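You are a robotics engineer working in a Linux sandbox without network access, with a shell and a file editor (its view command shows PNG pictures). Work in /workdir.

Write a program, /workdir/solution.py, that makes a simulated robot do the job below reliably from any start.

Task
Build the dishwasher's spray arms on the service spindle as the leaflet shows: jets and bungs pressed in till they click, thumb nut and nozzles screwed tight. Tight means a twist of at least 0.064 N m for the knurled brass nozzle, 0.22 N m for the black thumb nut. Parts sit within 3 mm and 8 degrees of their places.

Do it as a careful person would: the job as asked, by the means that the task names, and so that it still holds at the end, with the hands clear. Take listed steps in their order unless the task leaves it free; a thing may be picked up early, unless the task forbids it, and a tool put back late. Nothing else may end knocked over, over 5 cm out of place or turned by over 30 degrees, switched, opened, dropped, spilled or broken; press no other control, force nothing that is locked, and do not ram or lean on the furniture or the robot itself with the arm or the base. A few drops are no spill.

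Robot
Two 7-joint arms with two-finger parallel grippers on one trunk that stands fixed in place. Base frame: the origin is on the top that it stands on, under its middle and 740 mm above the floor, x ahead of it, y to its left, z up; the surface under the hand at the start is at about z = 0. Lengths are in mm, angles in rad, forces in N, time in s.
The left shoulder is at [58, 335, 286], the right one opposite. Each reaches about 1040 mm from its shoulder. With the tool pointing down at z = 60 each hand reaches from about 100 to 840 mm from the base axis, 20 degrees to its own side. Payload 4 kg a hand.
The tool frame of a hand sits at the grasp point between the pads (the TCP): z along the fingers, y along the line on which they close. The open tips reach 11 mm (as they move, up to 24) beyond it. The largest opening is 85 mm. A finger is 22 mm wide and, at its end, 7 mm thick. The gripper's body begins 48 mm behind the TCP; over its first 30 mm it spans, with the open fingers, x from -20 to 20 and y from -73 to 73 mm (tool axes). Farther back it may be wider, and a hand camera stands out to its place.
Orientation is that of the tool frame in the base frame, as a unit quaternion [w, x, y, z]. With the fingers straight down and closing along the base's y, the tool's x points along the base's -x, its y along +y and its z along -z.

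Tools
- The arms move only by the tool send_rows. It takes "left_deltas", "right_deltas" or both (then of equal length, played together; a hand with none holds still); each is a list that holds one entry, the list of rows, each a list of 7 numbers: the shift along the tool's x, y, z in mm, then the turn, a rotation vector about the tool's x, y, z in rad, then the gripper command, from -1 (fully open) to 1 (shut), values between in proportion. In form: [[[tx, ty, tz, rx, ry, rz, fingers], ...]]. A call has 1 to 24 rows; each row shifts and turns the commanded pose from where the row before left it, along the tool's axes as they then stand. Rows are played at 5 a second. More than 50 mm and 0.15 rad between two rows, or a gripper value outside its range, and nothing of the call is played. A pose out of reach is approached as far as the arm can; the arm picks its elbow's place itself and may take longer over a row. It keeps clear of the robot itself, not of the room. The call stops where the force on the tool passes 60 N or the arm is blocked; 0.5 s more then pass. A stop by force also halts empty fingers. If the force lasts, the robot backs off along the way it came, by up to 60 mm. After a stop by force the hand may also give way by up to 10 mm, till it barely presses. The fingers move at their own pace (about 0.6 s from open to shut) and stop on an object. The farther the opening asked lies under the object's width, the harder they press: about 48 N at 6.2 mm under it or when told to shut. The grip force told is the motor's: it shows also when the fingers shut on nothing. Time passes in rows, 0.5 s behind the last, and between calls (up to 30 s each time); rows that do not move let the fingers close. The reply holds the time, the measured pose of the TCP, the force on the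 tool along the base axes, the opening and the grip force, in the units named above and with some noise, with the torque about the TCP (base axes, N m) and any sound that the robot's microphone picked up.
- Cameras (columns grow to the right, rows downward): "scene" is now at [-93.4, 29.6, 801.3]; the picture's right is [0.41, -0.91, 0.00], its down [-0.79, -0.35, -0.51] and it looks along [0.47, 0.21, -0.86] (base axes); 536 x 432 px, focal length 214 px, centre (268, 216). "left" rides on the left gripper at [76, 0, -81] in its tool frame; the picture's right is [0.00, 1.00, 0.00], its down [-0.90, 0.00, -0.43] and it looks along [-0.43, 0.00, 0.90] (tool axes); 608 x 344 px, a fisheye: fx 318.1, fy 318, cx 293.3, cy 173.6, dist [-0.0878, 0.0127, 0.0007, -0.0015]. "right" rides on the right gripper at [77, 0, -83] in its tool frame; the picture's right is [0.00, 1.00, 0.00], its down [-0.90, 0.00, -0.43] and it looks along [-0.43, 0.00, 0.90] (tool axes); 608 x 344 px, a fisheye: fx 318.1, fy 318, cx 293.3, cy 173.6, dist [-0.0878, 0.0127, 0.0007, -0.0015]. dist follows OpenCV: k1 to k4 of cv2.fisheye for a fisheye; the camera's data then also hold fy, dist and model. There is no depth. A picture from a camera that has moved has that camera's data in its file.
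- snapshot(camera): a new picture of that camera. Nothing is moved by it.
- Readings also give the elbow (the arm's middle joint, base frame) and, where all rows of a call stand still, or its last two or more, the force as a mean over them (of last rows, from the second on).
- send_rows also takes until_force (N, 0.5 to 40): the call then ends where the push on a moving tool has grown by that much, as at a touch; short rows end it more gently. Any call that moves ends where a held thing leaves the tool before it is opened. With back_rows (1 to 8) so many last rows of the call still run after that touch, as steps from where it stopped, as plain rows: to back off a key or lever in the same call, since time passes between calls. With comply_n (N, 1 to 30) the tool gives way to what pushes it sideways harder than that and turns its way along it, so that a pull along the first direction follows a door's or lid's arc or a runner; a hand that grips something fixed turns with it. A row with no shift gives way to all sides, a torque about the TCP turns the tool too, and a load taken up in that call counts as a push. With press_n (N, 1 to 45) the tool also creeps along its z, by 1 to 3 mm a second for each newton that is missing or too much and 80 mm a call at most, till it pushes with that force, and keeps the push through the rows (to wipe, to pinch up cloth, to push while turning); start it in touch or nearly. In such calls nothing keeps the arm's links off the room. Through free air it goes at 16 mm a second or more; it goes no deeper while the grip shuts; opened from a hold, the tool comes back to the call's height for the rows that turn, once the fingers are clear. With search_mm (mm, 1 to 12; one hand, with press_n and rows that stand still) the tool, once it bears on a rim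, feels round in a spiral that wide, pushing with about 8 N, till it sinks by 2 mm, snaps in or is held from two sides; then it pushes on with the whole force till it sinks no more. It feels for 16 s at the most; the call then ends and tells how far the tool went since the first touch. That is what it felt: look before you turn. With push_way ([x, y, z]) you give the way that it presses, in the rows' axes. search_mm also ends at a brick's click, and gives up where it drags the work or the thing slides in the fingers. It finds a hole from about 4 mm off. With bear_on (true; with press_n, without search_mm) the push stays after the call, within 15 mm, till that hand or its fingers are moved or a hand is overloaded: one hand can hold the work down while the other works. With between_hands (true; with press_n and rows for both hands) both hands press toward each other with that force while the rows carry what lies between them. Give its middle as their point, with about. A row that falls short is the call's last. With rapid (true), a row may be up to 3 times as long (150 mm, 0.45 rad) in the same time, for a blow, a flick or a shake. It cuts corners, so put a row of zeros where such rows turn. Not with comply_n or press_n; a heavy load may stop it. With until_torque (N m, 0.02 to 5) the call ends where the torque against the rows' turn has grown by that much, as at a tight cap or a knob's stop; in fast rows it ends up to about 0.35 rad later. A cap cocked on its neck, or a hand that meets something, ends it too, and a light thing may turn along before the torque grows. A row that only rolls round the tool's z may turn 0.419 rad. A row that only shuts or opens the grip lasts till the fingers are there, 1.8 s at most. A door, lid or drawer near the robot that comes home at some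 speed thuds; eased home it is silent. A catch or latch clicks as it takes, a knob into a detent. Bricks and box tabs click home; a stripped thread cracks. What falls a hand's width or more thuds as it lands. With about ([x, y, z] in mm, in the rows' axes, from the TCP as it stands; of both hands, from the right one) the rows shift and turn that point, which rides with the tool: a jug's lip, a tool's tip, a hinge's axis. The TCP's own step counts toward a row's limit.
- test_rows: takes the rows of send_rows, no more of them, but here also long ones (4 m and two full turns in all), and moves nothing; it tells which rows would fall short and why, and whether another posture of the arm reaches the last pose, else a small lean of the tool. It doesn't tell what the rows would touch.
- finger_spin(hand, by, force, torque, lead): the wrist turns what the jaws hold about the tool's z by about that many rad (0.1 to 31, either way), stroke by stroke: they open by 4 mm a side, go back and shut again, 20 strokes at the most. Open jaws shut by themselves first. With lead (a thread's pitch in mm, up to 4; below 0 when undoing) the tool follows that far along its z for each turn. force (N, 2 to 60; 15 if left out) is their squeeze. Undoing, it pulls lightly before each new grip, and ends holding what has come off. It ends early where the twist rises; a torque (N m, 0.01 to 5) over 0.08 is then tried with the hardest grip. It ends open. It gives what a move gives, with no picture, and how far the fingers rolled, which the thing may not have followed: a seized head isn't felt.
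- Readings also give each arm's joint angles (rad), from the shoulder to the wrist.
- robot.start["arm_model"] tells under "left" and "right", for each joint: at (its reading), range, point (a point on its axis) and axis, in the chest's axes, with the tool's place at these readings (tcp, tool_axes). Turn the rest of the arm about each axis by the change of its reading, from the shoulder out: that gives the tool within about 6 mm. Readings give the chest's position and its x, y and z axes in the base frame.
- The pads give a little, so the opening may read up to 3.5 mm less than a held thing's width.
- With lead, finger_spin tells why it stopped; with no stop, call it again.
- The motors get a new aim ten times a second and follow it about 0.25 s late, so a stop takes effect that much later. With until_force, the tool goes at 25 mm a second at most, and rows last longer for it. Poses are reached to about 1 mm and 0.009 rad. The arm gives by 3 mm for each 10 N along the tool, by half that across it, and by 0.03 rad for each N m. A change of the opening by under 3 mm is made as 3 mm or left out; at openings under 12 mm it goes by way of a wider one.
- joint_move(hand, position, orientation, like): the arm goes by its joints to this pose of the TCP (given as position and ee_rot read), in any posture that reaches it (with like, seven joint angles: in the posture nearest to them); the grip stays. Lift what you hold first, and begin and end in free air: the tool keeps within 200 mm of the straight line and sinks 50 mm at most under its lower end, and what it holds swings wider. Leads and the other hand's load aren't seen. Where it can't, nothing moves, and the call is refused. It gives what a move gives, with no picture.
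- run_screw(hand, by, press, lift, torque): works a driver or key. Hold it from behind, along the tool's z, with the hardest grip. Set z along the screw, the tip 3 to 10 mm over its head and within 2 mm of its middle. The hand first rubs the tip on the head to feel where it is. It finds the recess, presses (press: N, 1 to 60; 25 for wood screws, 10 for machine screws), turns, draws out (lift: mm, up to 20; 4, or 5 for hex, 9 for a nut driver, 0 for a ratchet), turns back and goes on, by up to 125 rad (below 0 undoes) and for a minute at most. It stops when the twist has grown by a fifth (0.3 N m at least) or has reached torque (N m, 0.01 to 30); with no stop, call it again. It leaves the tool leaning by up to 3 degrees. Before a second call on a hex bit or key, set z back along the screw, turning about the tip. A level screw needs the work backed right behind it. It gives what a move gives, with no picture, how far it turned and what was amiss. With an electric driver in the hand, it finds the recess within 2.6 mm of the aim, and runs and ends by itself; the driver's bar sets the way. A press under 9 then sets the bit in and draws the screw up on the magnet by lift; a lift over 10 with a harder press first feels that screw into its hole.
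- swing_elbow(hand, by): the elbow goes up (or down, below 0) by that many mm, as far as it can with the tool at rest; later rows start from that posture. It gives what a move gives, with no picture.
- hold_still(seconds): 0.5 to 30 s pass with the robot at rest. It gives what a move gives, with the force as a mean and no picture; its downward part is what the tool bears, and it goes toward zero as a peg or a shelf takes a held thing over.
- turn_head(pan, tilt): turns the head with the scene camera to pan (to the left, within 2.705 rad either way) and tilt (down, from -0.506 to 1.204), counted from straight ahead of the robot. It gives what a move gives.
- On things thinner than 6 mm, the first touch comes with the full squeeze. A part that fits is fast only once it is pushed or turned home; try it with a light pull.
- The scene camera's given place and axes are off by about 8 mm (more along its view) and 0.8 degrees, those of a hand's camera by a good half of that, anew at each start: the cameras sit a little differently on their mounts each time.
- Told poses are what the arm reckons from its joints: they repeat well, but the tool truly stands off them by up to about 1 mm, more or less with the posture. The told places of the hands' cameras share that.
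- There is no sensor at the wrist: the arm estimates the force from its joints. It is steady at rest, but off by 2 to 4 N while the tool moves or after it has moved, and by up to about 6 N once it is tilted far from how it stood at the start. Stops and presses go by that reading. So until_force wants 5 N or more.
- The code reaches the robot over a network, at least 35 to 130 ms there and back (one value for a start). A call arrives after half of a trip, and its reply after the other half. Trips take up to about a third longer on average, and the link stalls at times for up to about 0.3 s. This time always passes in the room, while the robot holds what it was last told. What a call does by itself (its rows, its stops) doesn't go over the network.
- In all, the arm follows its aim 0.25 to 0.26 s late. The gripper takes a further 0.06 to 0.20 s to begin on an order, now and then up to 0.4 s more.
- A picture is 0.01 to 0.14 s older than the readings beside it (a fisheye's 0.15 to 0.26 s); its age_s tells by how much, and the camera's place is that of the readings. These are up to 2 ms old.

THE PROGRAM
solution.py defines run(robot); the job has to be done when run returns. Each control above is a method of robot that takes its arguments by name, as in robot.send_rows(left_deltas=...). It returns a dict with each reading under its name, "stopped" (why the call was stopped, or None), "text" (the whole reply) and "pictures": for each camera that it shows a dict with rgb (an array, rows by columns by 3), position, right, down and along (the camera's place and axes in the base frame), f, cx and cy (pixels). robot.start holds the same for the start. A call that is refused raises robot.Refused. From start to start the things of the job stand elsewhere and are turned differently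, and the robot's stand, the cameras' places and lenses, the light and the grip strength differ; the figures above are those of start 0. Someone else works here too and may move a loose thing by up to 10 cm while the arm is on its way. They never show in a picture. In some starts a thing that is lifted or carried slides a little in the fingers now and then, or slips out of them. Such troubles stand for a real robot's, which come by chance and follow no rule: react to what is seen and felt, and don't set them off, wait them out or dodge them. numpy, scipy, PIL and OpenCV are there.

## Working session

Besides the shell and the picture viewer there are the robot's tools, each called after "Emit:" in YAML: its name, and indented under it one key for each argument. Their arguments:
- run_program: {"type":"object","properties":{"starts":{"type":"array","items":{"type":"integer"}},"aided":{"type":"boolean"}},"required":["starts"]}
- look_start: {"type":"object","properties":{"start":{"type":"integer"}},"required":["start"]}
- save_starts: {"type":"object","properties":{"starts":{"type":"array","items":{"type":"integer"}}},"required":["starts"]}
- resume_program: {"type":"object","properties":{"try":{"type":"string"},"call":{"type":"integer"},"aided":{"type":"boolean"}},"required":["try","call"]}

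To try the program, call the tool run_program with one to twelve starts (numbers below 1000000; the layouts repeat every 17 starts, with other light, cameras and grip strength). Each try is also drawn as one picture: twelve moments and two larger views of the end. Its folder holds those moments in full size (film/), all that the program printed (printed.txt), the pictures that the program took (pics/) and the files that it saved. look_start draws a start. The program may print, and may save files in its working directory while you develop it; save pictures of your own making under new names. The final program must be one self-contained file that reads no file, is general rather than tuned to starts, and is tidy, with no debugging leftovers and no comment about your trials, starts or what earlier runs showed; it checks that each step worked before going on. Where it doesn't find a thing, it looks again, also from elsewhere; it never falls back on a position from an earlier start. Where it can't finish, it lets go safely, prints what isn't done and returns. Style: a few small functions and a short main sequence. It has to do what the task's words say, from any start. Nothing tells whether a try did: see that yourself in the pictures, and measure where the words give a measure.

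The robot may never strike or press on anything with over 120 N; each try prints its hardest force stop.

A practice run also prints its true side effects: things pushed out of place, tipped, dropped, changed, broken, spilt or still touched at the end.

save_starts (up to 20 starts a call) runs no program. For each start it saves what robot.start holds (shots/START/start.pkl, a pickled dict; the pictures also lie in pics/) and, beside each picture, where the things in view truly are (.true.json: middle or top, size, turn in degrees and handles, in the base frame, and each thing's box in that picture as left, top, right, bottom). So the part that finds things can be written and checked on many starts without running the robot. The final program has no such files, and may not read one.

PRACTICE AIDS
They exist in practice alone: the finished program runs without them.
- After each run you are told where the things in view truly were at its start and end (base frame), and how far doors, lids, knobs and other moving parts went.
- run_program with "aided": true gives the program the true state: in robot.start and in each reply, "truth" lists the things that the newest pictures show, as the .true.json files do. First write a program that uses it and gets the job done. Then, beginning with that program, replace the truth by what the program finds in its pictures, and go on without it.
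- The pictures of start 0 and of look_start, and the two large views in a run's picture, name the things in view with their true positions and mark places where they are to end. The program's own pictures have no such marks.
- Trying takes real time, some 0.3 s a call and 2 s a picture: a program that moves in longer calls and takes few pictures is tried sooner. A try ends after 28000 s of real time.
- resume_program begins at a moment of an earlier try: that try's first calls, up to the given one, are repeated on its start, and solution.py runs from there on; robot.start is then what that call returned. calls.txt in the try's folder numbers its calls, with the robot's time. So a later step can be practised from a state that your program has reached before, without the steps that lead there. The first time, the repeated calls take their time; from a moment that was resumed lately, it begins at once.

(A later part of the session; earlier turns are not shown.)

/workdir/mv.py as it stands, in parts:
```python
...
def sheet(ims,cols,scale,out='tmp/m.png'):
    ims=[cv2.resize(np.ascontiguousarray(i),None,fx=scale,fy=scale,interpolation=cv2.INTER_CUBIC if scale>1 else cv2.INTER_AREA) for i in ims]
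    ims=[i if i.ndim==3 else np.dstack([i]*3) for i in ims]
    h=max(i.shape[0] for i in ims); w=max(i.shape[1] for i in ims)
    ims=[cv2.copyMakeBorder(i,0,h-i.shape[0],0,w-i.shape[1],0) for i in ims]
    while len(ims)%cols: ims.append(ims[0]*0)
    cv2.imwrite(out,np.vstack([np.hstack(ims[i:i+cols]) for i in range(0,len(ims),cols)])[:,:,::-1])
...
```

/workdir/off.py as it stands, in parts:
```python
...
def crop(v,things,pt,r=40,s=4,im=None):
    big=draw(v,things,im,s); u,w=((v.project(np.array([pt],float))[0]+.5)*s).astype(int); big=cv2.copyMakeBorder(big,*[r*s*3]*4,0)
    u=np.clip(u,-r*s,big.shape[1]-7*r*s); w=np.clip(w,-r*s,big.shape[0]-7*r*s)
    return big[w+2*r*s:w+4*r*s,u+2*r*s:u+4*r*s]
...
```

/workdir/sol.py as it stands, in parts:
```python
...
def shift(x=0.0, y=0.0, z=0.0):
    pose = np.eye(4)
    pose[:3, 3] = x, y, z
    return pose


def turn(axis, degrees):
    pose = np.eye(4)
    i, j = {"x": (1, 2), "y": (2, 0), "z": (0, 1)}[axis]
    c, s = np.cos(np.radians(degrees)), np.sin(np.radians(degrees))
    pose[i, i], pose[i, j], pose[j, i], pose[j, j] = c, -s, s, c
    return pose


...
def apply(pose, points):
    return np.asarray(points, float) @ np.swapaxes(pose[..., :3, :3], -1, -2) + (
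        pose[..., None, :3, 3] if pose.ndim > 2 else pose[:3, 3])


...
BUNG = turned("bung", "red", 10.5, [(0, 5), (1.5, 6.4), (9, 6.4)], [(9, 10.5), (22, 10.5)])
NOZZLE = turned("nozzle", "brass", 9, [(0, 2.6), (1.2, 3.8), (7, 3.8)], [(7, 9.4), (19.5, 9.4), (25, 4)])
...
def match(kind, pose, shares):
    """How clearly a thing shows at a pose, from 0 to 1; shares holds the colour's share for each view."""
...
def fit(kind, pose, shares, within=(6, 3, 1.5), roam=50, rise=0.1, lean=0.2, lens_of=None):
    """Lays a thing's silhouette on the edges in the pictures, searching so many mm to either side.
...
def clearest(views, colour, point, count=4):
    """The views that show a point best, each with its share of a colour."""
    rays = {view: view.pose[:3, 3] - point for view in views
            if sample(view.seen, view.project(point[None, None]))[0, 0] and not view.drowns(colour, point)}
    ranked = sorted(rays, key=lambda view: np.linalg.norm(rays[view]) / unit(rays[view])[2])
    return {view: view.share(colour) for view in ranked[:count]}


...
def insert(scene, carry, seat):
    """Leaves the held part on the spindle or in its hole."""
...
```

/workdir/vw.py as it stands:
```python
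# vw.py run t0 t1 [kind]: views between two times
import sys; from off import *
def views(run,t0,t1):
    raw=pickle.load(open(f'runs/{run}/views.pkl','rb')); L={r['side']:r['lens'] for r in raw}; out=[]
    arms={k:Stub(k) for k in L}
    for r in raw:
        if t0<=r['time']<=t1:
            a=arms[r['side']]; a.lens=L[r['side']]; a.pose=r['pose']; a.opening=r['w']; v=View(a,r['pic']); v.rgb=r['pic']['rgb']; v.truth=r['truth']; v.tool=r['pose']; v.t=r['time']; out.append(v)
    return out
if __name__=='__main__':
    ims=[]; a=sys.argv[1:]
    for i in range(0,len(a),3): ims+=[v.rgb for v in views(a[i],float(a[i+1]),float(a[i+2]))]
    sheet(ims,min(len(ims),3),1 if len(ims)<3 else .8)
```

```bash
cd /workdir; cat > tmp/q8.py <<'E'
import sys; sys.path.insert(0,'/workdir')
from vw import *
def settled(kind,x,y,a,tilt):
    pose = turn("y", -tilt) @ shift(*-kind.middle)
    return shift(x, y, -apply(pose, np.vstack(kind.pieces))[:, 2].min()) @ turn("z", a + 180) @ pose
ims=[]
for run,t0,t1,kind,p in (('037_start100',1468,1534,NOZZLE,(255,93)),('035_start23',4430,4500,NOZZLE,(503,618)),('035_start23',4525,4615,NOZZLE,(229,608)),('035_start23',2862,2895,BUNG,(209,493))):
    V=views(run,t0,t1); sh=clearest(V,kind.colour,np.array([*p,11.]),4); out=[]
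    for tilt in (0,25,32,39,46,53,61,75,90,120,135,150,180):
        r=[(match(kind,q,sh),q) for a in range(0,360,45) for q in [fit(kind,settled(kind,*p,a,tilt),sh,(6,4,3,1.5))]]
        s,q=max(r,key=lambda x:x[0]); out.append((round(s,2),tilt,q))
    print(run,t0,[o[:2] for o in out]); q=max(out,key=lambda o:o[0])[2]
    ims+=[crop(v,[(kind,q)],[*p,11],28,4) for v in (list(sh)*2)[:4]]
sheet(ims,8,.75)
E
python3 tmp/q8.py
```

```text
037_start100 1468 [(np.float64(0.41), 0), (np.float64(0.48), 25), (np.float64(0.54), 32), (np.float64(0.63), 39), (np.float64(0.7), 46), (np.float64(0.67), 53), (np.float64(0.64), 61), (np.float64(0.66), 75), (np.float64(0.69), 90), (np.float64(0.64), 120), (np.float64(0.65), 135), (np.float64(0.53), 150), (np.float64(0.57), 180)]
035_start23 4430 [(np.float64(0.64), 0), (np.float64(0.68), 25), (np.float64(0.67), 32), (np.float64(0.67), 39), (np.float64(0.68), 46), (np.float64(0.66), 53), (np.float64(0.63), 61), (np.float64(0.54), 75), (np.float64(0.54), 90), (np.float64(0.66), 120), (np.float64(0.71), 135), (np.float64(0.72), 150), (np.float64(0.73), 180)]
035_start23 4525 [(np.float64(0.41), 0), (np.float64(0.54), 25), (np.float64(0.52), 32), (np.float64(0.55), 39), (np.float64(0.56), 46), (np.float64(0.58), 53), (np.float64(0.61), 61), (np.float64(0.63), 75), (np.float64(0.59), 90), (np.float64(0.78), 120), (np.float64(0.86), 135), (np.float64(0.74), 150), (np.float64(0.5), 180)]
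035_start23 2862 [(np.float64(0.33), 0), (np.float64(0.39), 25), (np.float64(0.42), 32), (np.float64(0.47), 39), (np.float64(0.55), 46), (np.float64(0.55), 53), (np.float64(0.79), 61), (np.float64(0.6), 75), (np.float64(0.58), 90), (np.float64(0.67), 120), (np.float64(0.51), 135), (np.float64(0.55), 150), (np.float64(0.45), 180)]
```

View /workdir/tmp/m.png

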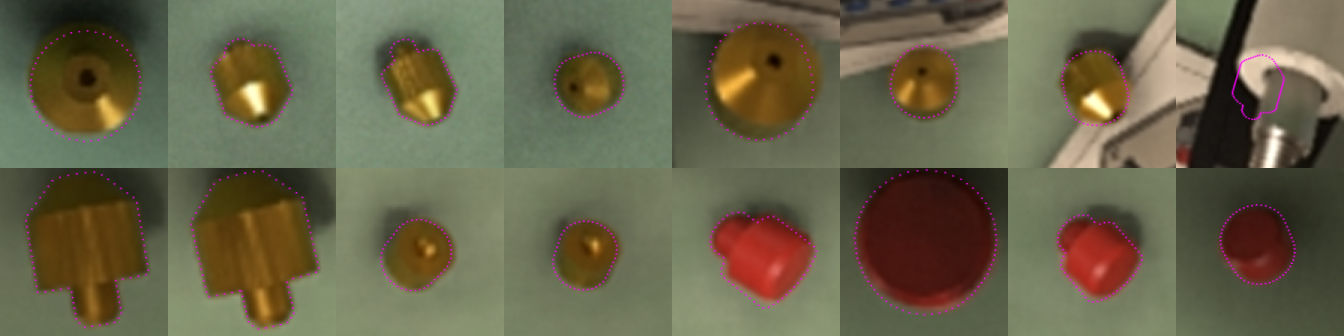

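```bash
cd /workdir && wc -l src/*.py && cat src/a_geom.py src/b_arm.py src/b_kinds.py src/c_scene.py
```

```text
  122 src/a_geom.py
  221 src/b_arm.py
  115 src/b_kinds.py
  121 src/c_scene.py
  177 src/d_vision.py
  177 src/e_find.py
  212 src/f_plan.py
  173 src/g_look.py
  308 src/h_steps.py
 1626 total
"""Builds the dishwasher's spray arm set on the service spindle.

Lengths are in mm, angles in degrees unless they belong to joints, poses are 4 x 4 matrices.
A part's own frame has its origin in the middle of its lower end and z along its axis.
"""
import re
import time
from contextlib import suppress
from dataclasses import dataclass, replace
from functools import lru_cache, partial
from itertools import islice, product

import cv2
import numpy as np
from scipy import ndimage
from scipy.spatial.transform import Rotation

UP = np.array([0.0, 0.0, 1.0])


class Setback(Exception):
    """A step did not work out; it may be tried again."""


class Refusal(Setback):
    """The robot did not take an order."""


class Misplaced(Setback):
    """A part that was let go does not sit where it should."""


# ---------------------------------------------------------------- poses and solids

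def shift(x=0.0, y=0.0, z=0.0):
    pose = np.eye(4)
    pose[:3, 3] = x, y, z
    return pose


def turn(axis, degrees):
    pose = np.eye(4)
    i, j = {"x": (1, 2), "y": (2, 0), "z": (0, 1)}[axis]
    c, s = np.cos(np.radians(degrees)), np.sin(np.radians(degrees))
    pose[i, i], pose[i, j], pose[j, i], pose[j, j] = c, -s, s, c
    return pose


def frame(position, rotation):
    pose = np.eye(4)
    pose[:3, :3], pose[:3, 3] = rotation, position
    return pose


def apply(pose, points):
    return np.asarray(points, float) @ np.swapaxes(pose[..., :3, :3], -1, -2) + (
        pose[..., None, :3, 3] if pose.ndim > 2 else pose[:3, 3])


def unit(vector):
    return vector / (np.linalg.norm(vector, axis=-1, keepdims=True) + 1e-12)


def heading(vector):
    return np.degrees(np.arctan2(vector[1], vector[0]))


def angle(a, b):
    return np.degrees(np.arccos(np.clip(unit(a) @ unit(b), -1, 1)))


def circle(radius, count):
    a = np.linspace(0, 2 * np.pi, count, endpoint=False)
    return radius * np.column_stack([np.cos(a), np.sin(a), 0 * a])


inv = np.linalg.inv
DOWN = turn("y", 180)
CAMERA_AHEAD = turn("x", 180)


def box(x, y, z):
    """A solid is (pose of its middle, half sizes, radius by which it is rounded about z)."""
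    return shift(*np.mean([x, y, z], 1)), np.abs(np.diff([x, y, z]).ravel()) / 2, 0.0


def rod(radius, z):
    return shift(z=np.mean(z)), np.array([0, 0, (z[1] - z[0]) / 2]), radius


def placed(pose, solids):
    return [(pose @ middle, half, radius) for middle, half, radius in solids]


def clearance(balls, solids):
    """The least gap between balls (rows of x, y, z, radius) and solids, told up to 30 mm."""
    balls = balls.reshape(-1, 4)
    low, high = (balls[:, :3] - balls[:, 3:]).min(0), (balls[:, :3] + balls[:, 3:]).max(0)
    least = 30.0
    for middle, half, radius in solids:
        span = np.abs(middle[:3, :3]) @ (half + [radius, radius, 0]) + least
        if (middle[:3, 3] + span < low).any() or (middle[:3, 3] - span > high).any():
            continue
        d = np.abs((balls[:, :3] - middle[:3, 3]) @ middle[:3, :3]) - half
        side = np.hypot(*np.maximum(d[:, :2], 0).T) + np.minimum(d[:, :2].max(1), 0) - radius
        gap = np.hypot(np.maximum(side, 0), np.maximum(d[:, 2], 0)) + np.minimum(np.maximum(side, d[:, 2]), 0)
        least = min(least, (gap - balls[:, 3]).min())
    return least


def fill(x, y, z, radius):
    """Balls that fill a box."""
    steps = [np.linspace(a + radius, b - radius, int(np.ceil((b - a - 2 * radius) / (1.5 * radius))) + 1)
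             if b - a > 2 * radius else [(a + b) / 2] for a, b in (x, y, z)]
    return np.array([[*p, radius] for p in product(*steps)])


def carried(poses, balls):
    points = apply(np.asarray(poses), balls[:, :3])
    return np.concatenate([points, np.broadcast_to(balls[:, 3:], points[..., :1].shape)], -1)


# ---------------------------------------------------------------- the arms

PAD = 11.0          # half the width of a finger
FULL = 85.0         # the widest opening
EFFORT = np.array([1, 1, 1, 1, 1.5, 1.5, 0.5])
HAND = np.vstack([fill((-20, 20), (-44, 44), (-95, -46), 8), fill((-58, -30), (-20, 20), (-118, -76), 7),
                  fill((40, 100), (-16, 16), (-122, -77), 8), fill((-52, 85), (-52, 52), (-185, -130), 24),
                  [[0, 0, -122, 42], [0, 0, -200, 48], [0, 0, -250, 48]]])


def reach(opening):
    """How far the finger tips stand beyond the TCP."""
    return np.sqrt(57 ** 2 - (opening / 2 - 6) ** 2) - 32.8


@lru_cache(None)
def hand_balls(opening):
    """The hand as balls in the tool's frame."""
    y, z = opening / 2, reach(opening)
    link = [fill((-19, 19), (b - 16, b), (c - 8, c + 8), 8)
            for b, c in np.linspace((y + 30, z - 46), (67 + opening / 11, -64), 5)]
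    finger = np.vstack([fill((-PAD, PAD), (y, y + 7), (z - 10, z), 1.75),
                        fill((-PAD, PAD), (y, y + 13.5), (z - 35, z - 7), 3.4),
                        fill((-16, 16), (y, y + 24), (z - 56, z - 33), 6), *link])
    return np.vstack([finger, finger * [1, -1, 1, 1], HAND])


class Arm:
    """One arm: its kinematics, its readings and its moves."""

    def __init__(self, robot, side):
        self.robot, self.side = robot, side
        model = robot.start["arm_model"][side]
        points = np.array(model["point"]) + robot.start["chest position"]
        self.low, self.high = np.array(model["range"]).T
        self.shoulder = np.array([*points[0, :2], points[1, 2]])
        self.upper, self.fore = np.linalg.norm(points[[3, 5]] - points[[1, 3]], axis=1)
        self.hand = np.linalg.norm(np.add(model["tcp"], robot.start["chest position"]) - points[5])
        self.sign, along = np.ones(7), [UP, points[3] - points[1], points[5] - points[3], points[6] - points[5]]
        self.sign[::2] = np.sign(np.sum(np.array(model["axis"])[::2] * along, 1))
        self.lens = np.eye(4)
        self.rest = np.array([240, 700 * np.sign(self.shoulder[1]), 340])
        self.load = self.grip = self.held = self.origin = None
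        self.clicks, self.aside = 0, np.zeros(3)
        self.read(robot.start)
        self.asked = FULL

    def read(self, reply):
        self.reply = reply
        w, x, y, z = reply[self.side + "_ee_rot"]
        self.pose = frame(reply[self.side + "_position"], Rotation.from_quat([x, y, z, w]).as_matrix())
        self.joints = np.array(reply[self.side + "_joint angles"])
        self.force = np.array(reply[self.side + "_force"])
        self.opening, self.squeeze = reply[self.side + "_opening"], reply[self.side + "_grasp_force"]
        self.clicks += len(re.findall("heard:.*(snap|click)", reply.get("text", "")))
        empty = self.opening < 4 or self.squeeze < 3
        if self.load and (empty or self.opening < self.held - 3):
            thing, self.held = self.load, self.opening
            if empty:
                self.unload().gone = True
            raise Setback(f"the {thing.kind.name} slipped")
        return reply

    def do(self, control, **arguments):
        try:
            return self.read(getattr(self.robot, control)(**arguments))
        except self.robot.Refused as refusal:
            raise Refusal(str(refusal)) from refusal

    def unload(self):
        thing, self.load = self.load, None
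        thing.pose = self.pose @ inv(self.grip)
        return thing

    @property
    def parked(self):
        return abs(self.pose[1, 3] - self.rest[1]) < 20 and self.pose[2, 3] > self.rest[2] - 20

    def forward(self, joints):
        """Elbow, wrist and tool pose for rows of joint angles."""
        q = np.atleast_2d(joints) * self.sign
        upper = Rotation.from_euler("ZYZ", q[:, :3])
        fore = upper * Rotation.from_euler("Y", q[:, 3:4])
        tool = fore * Rotation.from_euler("ZYZ", q[:, 4:] + [0, 0, np.pi])
        elbow = self.shoulder + upper.apply(UP) * self.upper
        wrist = elbow + fore.apply(UP) * self.fore
        poses = np.tile(np.eye(4), (len(q), 1, 1))
        poses[:, :3, :3], poses[:, :3, 3] = tool.as_matrix(), wrist + tool.apply(UP) * self.hand
        return elbow, wrist, poses

    def postures(self, pose):
        """Joint angles for a tool pose, one row per elbow swivel and branch, and what each costs."""
        line = pose[:3, 3] - pose[:3, 2] * self.hand - self.shoulder
        far = np.linalg.norm(line)
        if not self.upper - self.fore + 1 < far < self.upper + self.fore - 12:
            return None
        swivel = np.radians(np.arange(-60, 61, 12.0))
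        along = (self.upper ** 2 - self.fore ** 2 + far ** 2) / (2 * far)
        side = unit(np.cross(UP, line))
        out = np.outer(np.cos(swivel), np.cross(line / far, side)) + np.outer(np.sin(swivel), side)
        elbow = line / far * along + out * np.sqrt(self.upper ** 2 - along ** 2)
        z, fore = unit(elbow), unit(line - elbow)
        y = unit(np.cross(z, fore))
        bend = np.arccos(np.sum(z * fore, 1))
        first = zyz(np.stack([np.cross(y, z), y, z], 2))
        last = zyz(np.stack([np.cross(y, fore), y, fore], 1) @ pose[:3, :3] * [-1, -1, 1])
        q = np.vstack([np.column_stack([a, bend, b]) for a in first for b in last]) * self.sign
        q = (q + np.pi) % (2 * np.pi) - np.pi
        room = np.minimum(q - self.low, self.high - q).min(1)
        cost = (np.tile(swivel, 4) ** 2 + 0.15 * q[:, 2] ** 2 + 0.1 * q[:, 4] ** 2
                + 8 * np.maximum(0.3 - room, 0) + 6 * np.maximum(0.35 - np.abs(q[:, 5]), 0))
        return q, np.where(room > 0.06, cost, np.inf)

    def posture(self, poses, start, gap=None):
        """The best joint angles at the first of some poses, such that the others follow smoothly."""
        found = [self.postures(pose) for pose in poses]
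        if any(f is None for f in found):
            return None, np.inf
        q = np.array([f[0] for f in found])
        cost = np.max([f[1] for f in found], 0) + 0.35 * (np.abs(q[0] - start) * EFFORT).max(1)
        if len(poses) > 1:
            cost[np.abs(np.diff(q, axis=0)).max((0, 2)) > 0.7] = np.inf
        for best in np.argsort(cost)[:6]:
            if np.isfinite(cost[best]) and (gap is None or gap(self.link_balls(q[:, best])) > 8):
                return q[0, best], cost[best]
        return None, np.inf

    def raised(self, joints, height):
        """The nearest posture with the tool higher by so much."""
        found = self.postures(shift(z=height) @ self.forward(joints)[2][0])
        if found is None:
            return joints
        far = np.abs(found[0] - joints).max(1) + np.isinf(found[1]) * 9
        return found[0][far.argmin()] if far.min() < 1.2 else joints

    def link_balls(self, joints):
        elbow, wrist, _ = self.forward(joints)
        points = np.concatenate([np.linspace((self.shoulder + elbow) / 2, elbow, 5), np.linspace(elbow, wrist, 7)])
        return np.concatenate([points, np.full(points[..., :1].shape, 52.0)], -1)

    def solids(self):
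        """This arm as it stands, as an obstacle for the other."""
        elbow, wrist, poses = self.forward(self.joints)
        ends = [self.shoulder, elbow[0], wrist[0], poses[0, :3, 3]]
        return [(frame(a, Rotation.align_vectors([b - a], [UP])[0].as_matrix()) @ middle, half, radius)
                for a, b, wide in zip(ends, ends[1:], (70, 70, 105))
                for middle, half, radius in [rod(wide, (-50, np.linalg.norm(b - a) + 50))]]

    def send(self, rows, **options):
        fingers = 1 - 2 * self.asked / FULL
        rows = [[*map(float, row), float(fingers)] for row in rows]
        return self.do("send_rows", **{self.side + "_deltas": [rows]}, **options)

    def rows_to(self, pose, step):
        way = inv(self.pose) @ pose
        spin = Rotation.from_matrix(way[:3, :3]).as_rotvec()
        n = int(np.ceil(max(np.linalg.norm(way[:3, 3]) / step, np.linalg.norm(spin) / 0.12, 1)))
        return [[*Rotation.from_rotvec(-spin * i / n).apply(way[:3, 3] / n), *spin / n] for i in range(n)]

    def glide(self, pose, step=30, **options):
        """Goes straight to a pose; tells whether it got there."""
        rows = self.rows_to(pose, step)
        for i in range(0, len(rows), 24):
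            if self.send(rows[i:i + 24], **options)["stopped"]:
                return False
        return np.linalg.norm(self.pose[:3, 3] - pose[:3, 3]) < 2.5

    def nudge(self, way, step=10, **options):
        """Shifts the tool by a vector in the base frame."""
        return self.glide(shift(*way) @ self.pose, step, **options)

    def lower(self, pose):
        """Lets the tool down till it bears on something; tells how far above a pose that is."""
        for _ in range(4):
            height = self.pose[2, 3]
            if self.glide(pose, 4, until_force=8) or height - self.pose[2, 3] < 1:
                break
        return self.pose[2, 3] - pose[2, 3]

    def press(self, force, rows=None, **options):
        """Pushes straight down."""
        rows = np.zeros((3, 6)) if rows is None else rows
        return self.send(rows, press_n=force, push_way=(-self.pose[2, :3]).tolist(), **options)

    def fingers(self, opening):
        self.asked = float(np.clip(opening, 0, FULL))
        self.send(np.zeros((1, 6)))

    def close_on(self, width, least):
        """Shuts the fingers no harder than carrying needs: a hard squeeze would fling a round part that slips."""
        for opening in np.arange(width - 2.5, least - 4, -3.2):
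            self.fingers(opening)
            if self.squeeze > 10:
                return least < self.opening < width + 3
        return False

    def swing(self, start, end, pose=None, splits=4):
        """Follows the straight line between two sets of joint angles, in pieces that keep close to it."""
        line = self.forward(np.linspace(start, end, 9))[2]
        points, pose = line[:, :3, 3], line[-1] if pose is None else pose
        bulge = np.linalg.norm(points - np.linspace(points[0], points[-1], 9), axis=1).max()
        if not splits or bulge < 130 and points[:, 2].min() > points[[0, -1], 2].min() - 30:
            x, y, z, w = Rotation.from_matrix(pose[:3, :3]).as_quat().tolist()
            with suppress(Refusal):
                if self.do("joint_move", hand=self.side, position=pose[:3, 3].tolist(),
                           orientation=[w, x, y, z], like=end.tolist())["stopped"]:
                    raise Setback(f"the {self.side} arm is held up")
                return
        if not splits:
            raise Setback(f"the {self.side} arm finds no way")
        self.swing(start, (start + end) / 2, None, splits - 1)
        self.swing((start + end) / 2, end, pose, splits - 1)


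def zyz(m):
    """Both sets of z-y-z Euler angles of rotation matrices."""
    a = np.column_stack([np.arctan2(m[:, 1, 2], m[:, 0, 2]), np.arccos(np.clip(m[:, 2, 2], -1, 1)),
                         np.arctan2(m[:, 2, 1], -m[:, 2, 0])])
    return a, a * [1, -1, 1] + [np.pi, 0, np.pi]




# ---------------------------------------------------------------- the things of the job

@dataclass(eq=False)
class Kind:
    """A shape: convex pieces for the cameras, solids for the planner."""
    name: str
    colour: str
    pieces: list
    solids: list
    round: bool
    hold: float = 0     # how far above its foot the finger tips take it

    def __post_init__(self):
        corners = np.vstack(self.pieces)
        low, high = corners.min(0), corners.max(0)
        self.size, self.middle = high - low, (low + high) / 2
        _, self.width, self.height = self.size
        self.balls = fill(*zip(low, high), min(high - low) / 2)
        self.span = np.linalg.norm(high - low) / 2


@dataclass(eq=False)
class Thing:
    kind: Kind
    pose: np.ndarray
    loose: bool = True
    views: tuple = ()   # the pictures taken since it came to lie here
    score: float = 1    # how clearly they showed it
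    gone: bool = False  # it has to be looked for
    sure: bool = False  # it was looked for, and found where it had been

    @property
    def middle(self):
        return apply(self.pose, self.kind.middle)

    @property
    def solids(self):
        return placed(self.pose, self.kind.solids)

    def inside(self, point):
        """How far within a flat thing's outline a point lies."""
        return (self.kind.size / 2 - np.abs(apply(inv(self.pose), point)))[:2].min()


def turned(name, colour, hold, *pieces):
    """A round part; each piece is a list of (height, radius)."""
    corners = [np.vstack([circle(r, 24) + UP * z for z, r in piece]) for piece in pieces]
    solids = [rod(max(r for _, r in piece), (piece[0][0], piece[-1][0])) for piece in pieces]
    return Kind(name, colour, corners, solids, True, hold)


def slab(name, colour, height, *quarter, hold=0):
    """A flat thing, from the corners of a quarter of its outline."""
    corners = np.array([(x * i, y * j, z) for x, y in quarter for i, j, z in product((1, -1), (1, -1), (0, height))], float)
    return Kind(name, colour, [corners], [box(*zip(corners.min(0), corners.max(0)))], False, hold)


RING = turned("bearing ring", "white", 1.5, [(0, 17), (9, 17)])
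SLEEVE = turned("spacer sleeve", "white", 12, [(0, 12.5), (30, 12.5)])
NUT = turned("thumb nut", "black", 4, [(0, 17), (18, 17)])
JET = turned("jet", "blue", 9.5, [(0, 3), (1.5, 4.4), (8, 4.4)], [(8, 8), (19.3, 8), (23.4, 6)])
BUNG = turned("bung", "red", 10.5, [(0, 5), (1.5, 6.4), (9, 6.4)], [(9, 10.5), (22, 10.5)])
NOZZLE = turned("nozzle", "brass", 9, [(0, 2.6), (1.2, 3.8), (7, 3.8)], [(7, 9.4), (19.5, 9.4), (25, 4)])
WASH_ARM = slab("wash arm", "grey", 22, (0, 20.5), (157, 14), (162, 10), hold=4)
RINSE_ARM = slab("rinse arm", "grey", 14, (0, 13.5), (96, 9.8), (100, 6), hold=1.5)
JET_HOLES, BUNG_HOLES, NOZZLE_HOLES = (45, -45, 80, -80, 113, -113), (146, -146), (83, -83)     # along the arms
BIG_BLOCK = slab("big block", "wood", 14, (87.5, 41.5))
SMALL_BLOCK = slab("small block", "wood", 14, (42, 18))

PLATE = slab("stand", "grey", 8, (67.5, 162))
PLATE.pieces[0][:, 2] *= 0.8    # its bevelled edge shows a little below its top
SPINDLE = shift(-17.5)    # the spindle's foot in the plate's frame
PLATE.solids += placed(SPINDLE, [
    rod(22, (0, 20)), rod(15.5, (0, 28)), rod(6, (0, 118)), box((61, 73), (-18.5, 18.5), (0, 89)),
    *[s for j in (1, -1) for s in (box((61, 73), (j * 11.5, j * 18.5), (0, 100)),
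                                   box((-16, 16), (j * 124, j * 154), (0, 37)),
                                   box((-23, 23), (j * 124, j * 136), (0, 51)))]])


@dataclass
class Seat:
    """A part's place on the spindle, with the heights that its foot passes on the way there."""
    kind: Kind
    rim: float          # it meets the spindle or its hole
    rest: float         # it sinks no farther by itself
    home: float         # it is pressed or screwed home
    x: float = 0
    y: float = 0
    heading: float = 0
    lead: float = 0     # of its thread
    twist: float = 0    # N m to tighten it with, well above what counts as tight
    part: Thing = None
    clicks: int = 0     # how many had been heard before the part came
    turned: float = 0   # rad
    slides: int = 0

    def lowest(self, grip):
        """How low the part's foot gets while it is held."""
        return max(self.rest, self.rim + SKIM - grip.free_foot) if self.x or self.y else self.rest

    def pose(self, stand, height):
        return stand.pose @ SPINDLE @ shift(self.x, self.y, height) @ turn("z", self.heading)


def leaflet():
    return [Seat(RING, 118, 28, 28),
            Seat(WASH_ARM, 118, 37, 37, heading=90),
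            *[Seat(JET, 59, 52, 51, y=y) for y in JET_HOLES],
            *[Seat(BUNG, 59, 56, 50, y=y) for y in BUNG_HOLES],
            Seat(SLEEVE, 118, 59, 59),
            Seat(RINSE_ARM, 118, 89, 89),
            Seat(NUT, 118, 112, 103, lead=1.5, twist=0.4),
            *[Seat(NOZZLE, 103, 99, 96, x=x, lead=1, twist=0.15) for x in NOZZLE_HOLES]]


# ---------------------------------------------------------------- the room to move in

CELL = 8.0
CORNER = np.array([-140.0, -900.0, 0.0])
FLOOR = CORNER + CELL * np.stack(np.meshgrid(np.arange(130), np.arange(255), [0], indexing="ij"), -1)[:, :, 0]
TALLEST = 275       # nothing on the bench is taller than the leaflet
ROBOT = placed(shift(), [rod(75, (0, 900))]) + [s for y in (330, -330) for s in placed(shift(60, y), [rod(62, (0, 345))])]
ROUGH = np.vstack([fill((-22, 22), (-72, 72), (-90, 24), 22), fill((-60, 102), (-24, 24), (-126, -74), 24),
                   HAND[HAND[:, 3] > 20]])


def bulk(arm):
    """The hand and its load, roughly, as balls in the tool's frame."""
    return ROUGH if arm.load is None else np.vstack([ROUGH, carried(inv(arm.grip), arm.load.kind.balls)])


class Scene:
    """Known things as solids, and all else that stands on the bench as a field of distances."""

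    def __init__(self, arms):
        self.arms, self.ready, self.things, self.lost, self.stand = arms, [], [], [], None
        self.margin, self.setbacks, self.dice = CELL / 2, 0, np.random.default_rng(0)
        self.set_clutter(np.full(FLOOR.shape[:2], TALLEST))

    def set_clutter(self, heights):
        self.heights = heights
        self.room = ndimage.distance_transform_edt(np.arange(0, TALLEST + 110, CELL) >= heights[..., None], CELL)

    @property
    def clicks(self):
        return sum(arm.clicks for arm in self.arms)

    def whim(self):
        """A random amount that grows with the setbacks of a step, so that it is not tried the same way again."""
        return self.dice.uniform(0, max(self.setbacks - 1, 0))

    @property
    def fixtures(self):
        """What stands up from the stand."""
        return [s for thing in self.things if thing.kind.hold and not thing.loose for s in thing.solids] + (
            self.stand.solids[1:] if self.stand else [])

    def gap(self, balls, skip=None, more=()):
        balls = balls.reshape(-1, 4)
        room = ndimage.map_coordinates(self.room, (balls[:, :3] - CORNER).T / CELL, order=1, mode="nearest")
        solids = [s for thing in self.things if thing is not skip for s in thing.solids]
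        return min((np.minimum(room - self.margin, balls[:, 2]) - balls[:, 3]).min(),
                   clearance(balls, [*solids, *ROBOT, *more]))

    def path_gap(self, arm, path):
        """The least gap of arm, hand and load along straight lines between sets of joint angles."""
        q = np.vstack([np.linspace(a, b, int(np.abs(b - a).max() / 0.08) + 2) for a, b in zip(path, path[1:])])
        balls = np.vstack([carried(arm.forward(q)[2], bulk(arm)).reshape(-1, 4), arm.link_balls(q).reshape(-1, 4)])
        return self.gap(balls, arm.load, [s for other in self.arms if other is not arm for s in other.solids()])

    def leeway(self, arm, top):
        """How far under a pose a load can be carried in free air: what is carried low does not fall far."""
        need = min(22, self.gap(carried(top, bulk(arm)), arm.load) - 1)
        for depth in range(0, 250, 10):
            balls = carried(shift(z=-depth - 10) @ top, bulk(arm))
            if self.gap(balls, arm.load) < need or (balls[:, 2] - balls[:, 3]).min() < 40:
                return depth
        return 0

    def paths(self, arm, start, goal):
        """Ways from one set of joint angles to another; with a load, the low ones come first."""
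        if arm.load:
            vias = np.linspace(start, goal, 5)[1:-1]
            lifts = [260 - pose[2, 3] - self.leeway(arm, shift(z=260 - pose[2, 3]) @ pose) for pose in arm.forward(vias)[2]]
            for more in sorted(product((0, 30, 70), repeat=3), key=sum):
                yield [start, *map(arm.raised, vias, np.add(lifts, more)), goal]
        yield [start, goal]
        for height in (80, 160, 260):
            yield [start, arm.raised((start + goal) / 2, height), goal]
            yield [start, arm.raised(start, height), arm.raised(goal, height), goal]
        for spread in np.linspace(0.2, 0.9, 150):
            via = np.clip((start + goal) / 2 + self.dice.normal(0, spread, 7), arm.low + 0.2, arm.high - 0.2)
            yield [start, arm.raised(start, 160), via, arm.raised(goal, 160), goal]

    def route(self, arm, goal):
        need = min(22 if arm.load is None else 16, *(self.path_gap(arm, [q, q]) - 3 for q in (arm.joints, goal)))
        best, widest = None, 3
        for path in self.paths(arm, arm.joints, goal):
            gap = self.path_gap(arm, path)
            if gap > need:
                return path
            if gap > widest:
                best, widest = path, gap
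        if best is None:
            arm.nudge(UP * 50 * (arm.pose[2, 3] < TALLEST), 25)
            raise Setback(f"no free way for the {arm.side} arm")
        return best

    def travel(self, arm, pose, joints):
        """Takes the tool through free air to a pose."""
        path = self.route(arm, joints)
        for a, b in zip(path, path[1:]):
            arm.swing(a, b, pose if b is joints else None)

    def visit(self, arm, poses):
        """Goes to the handiest of some poses; tells whether there was one."""
        others = [s for other in self.arms if other is not arm for s in other.solids()]
        gap = partial(self.gap, skip=arm.load, more=others)
        plans = [(*arm.posture([pose], arm.joints, gap), pose) for pose in poses if gap(carried(pose, ROUGH)) > 15]
        joints, cost, pose = min(plans, key=lambda plan: plan[1] + self.whim(), default=(None, np.inf, None))
        if joints is not None:
            self.travel(arm, pose, joints)
        return joints is not None

    def use(self, arm):
        """Makes room for one arm."""
        for other in self.arms:
            if other is not arm:
                self.park(other)

    def park(self, arm):
        if not arm.parked:
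            if not self.visit(arm, [shift(*arm.rest) @ turn("z", a) @ CAMERA_AHEAD for a in range(0, 360, 30)]):
                raise Setback(f"the {arm.side} arm cannot draw back")
```

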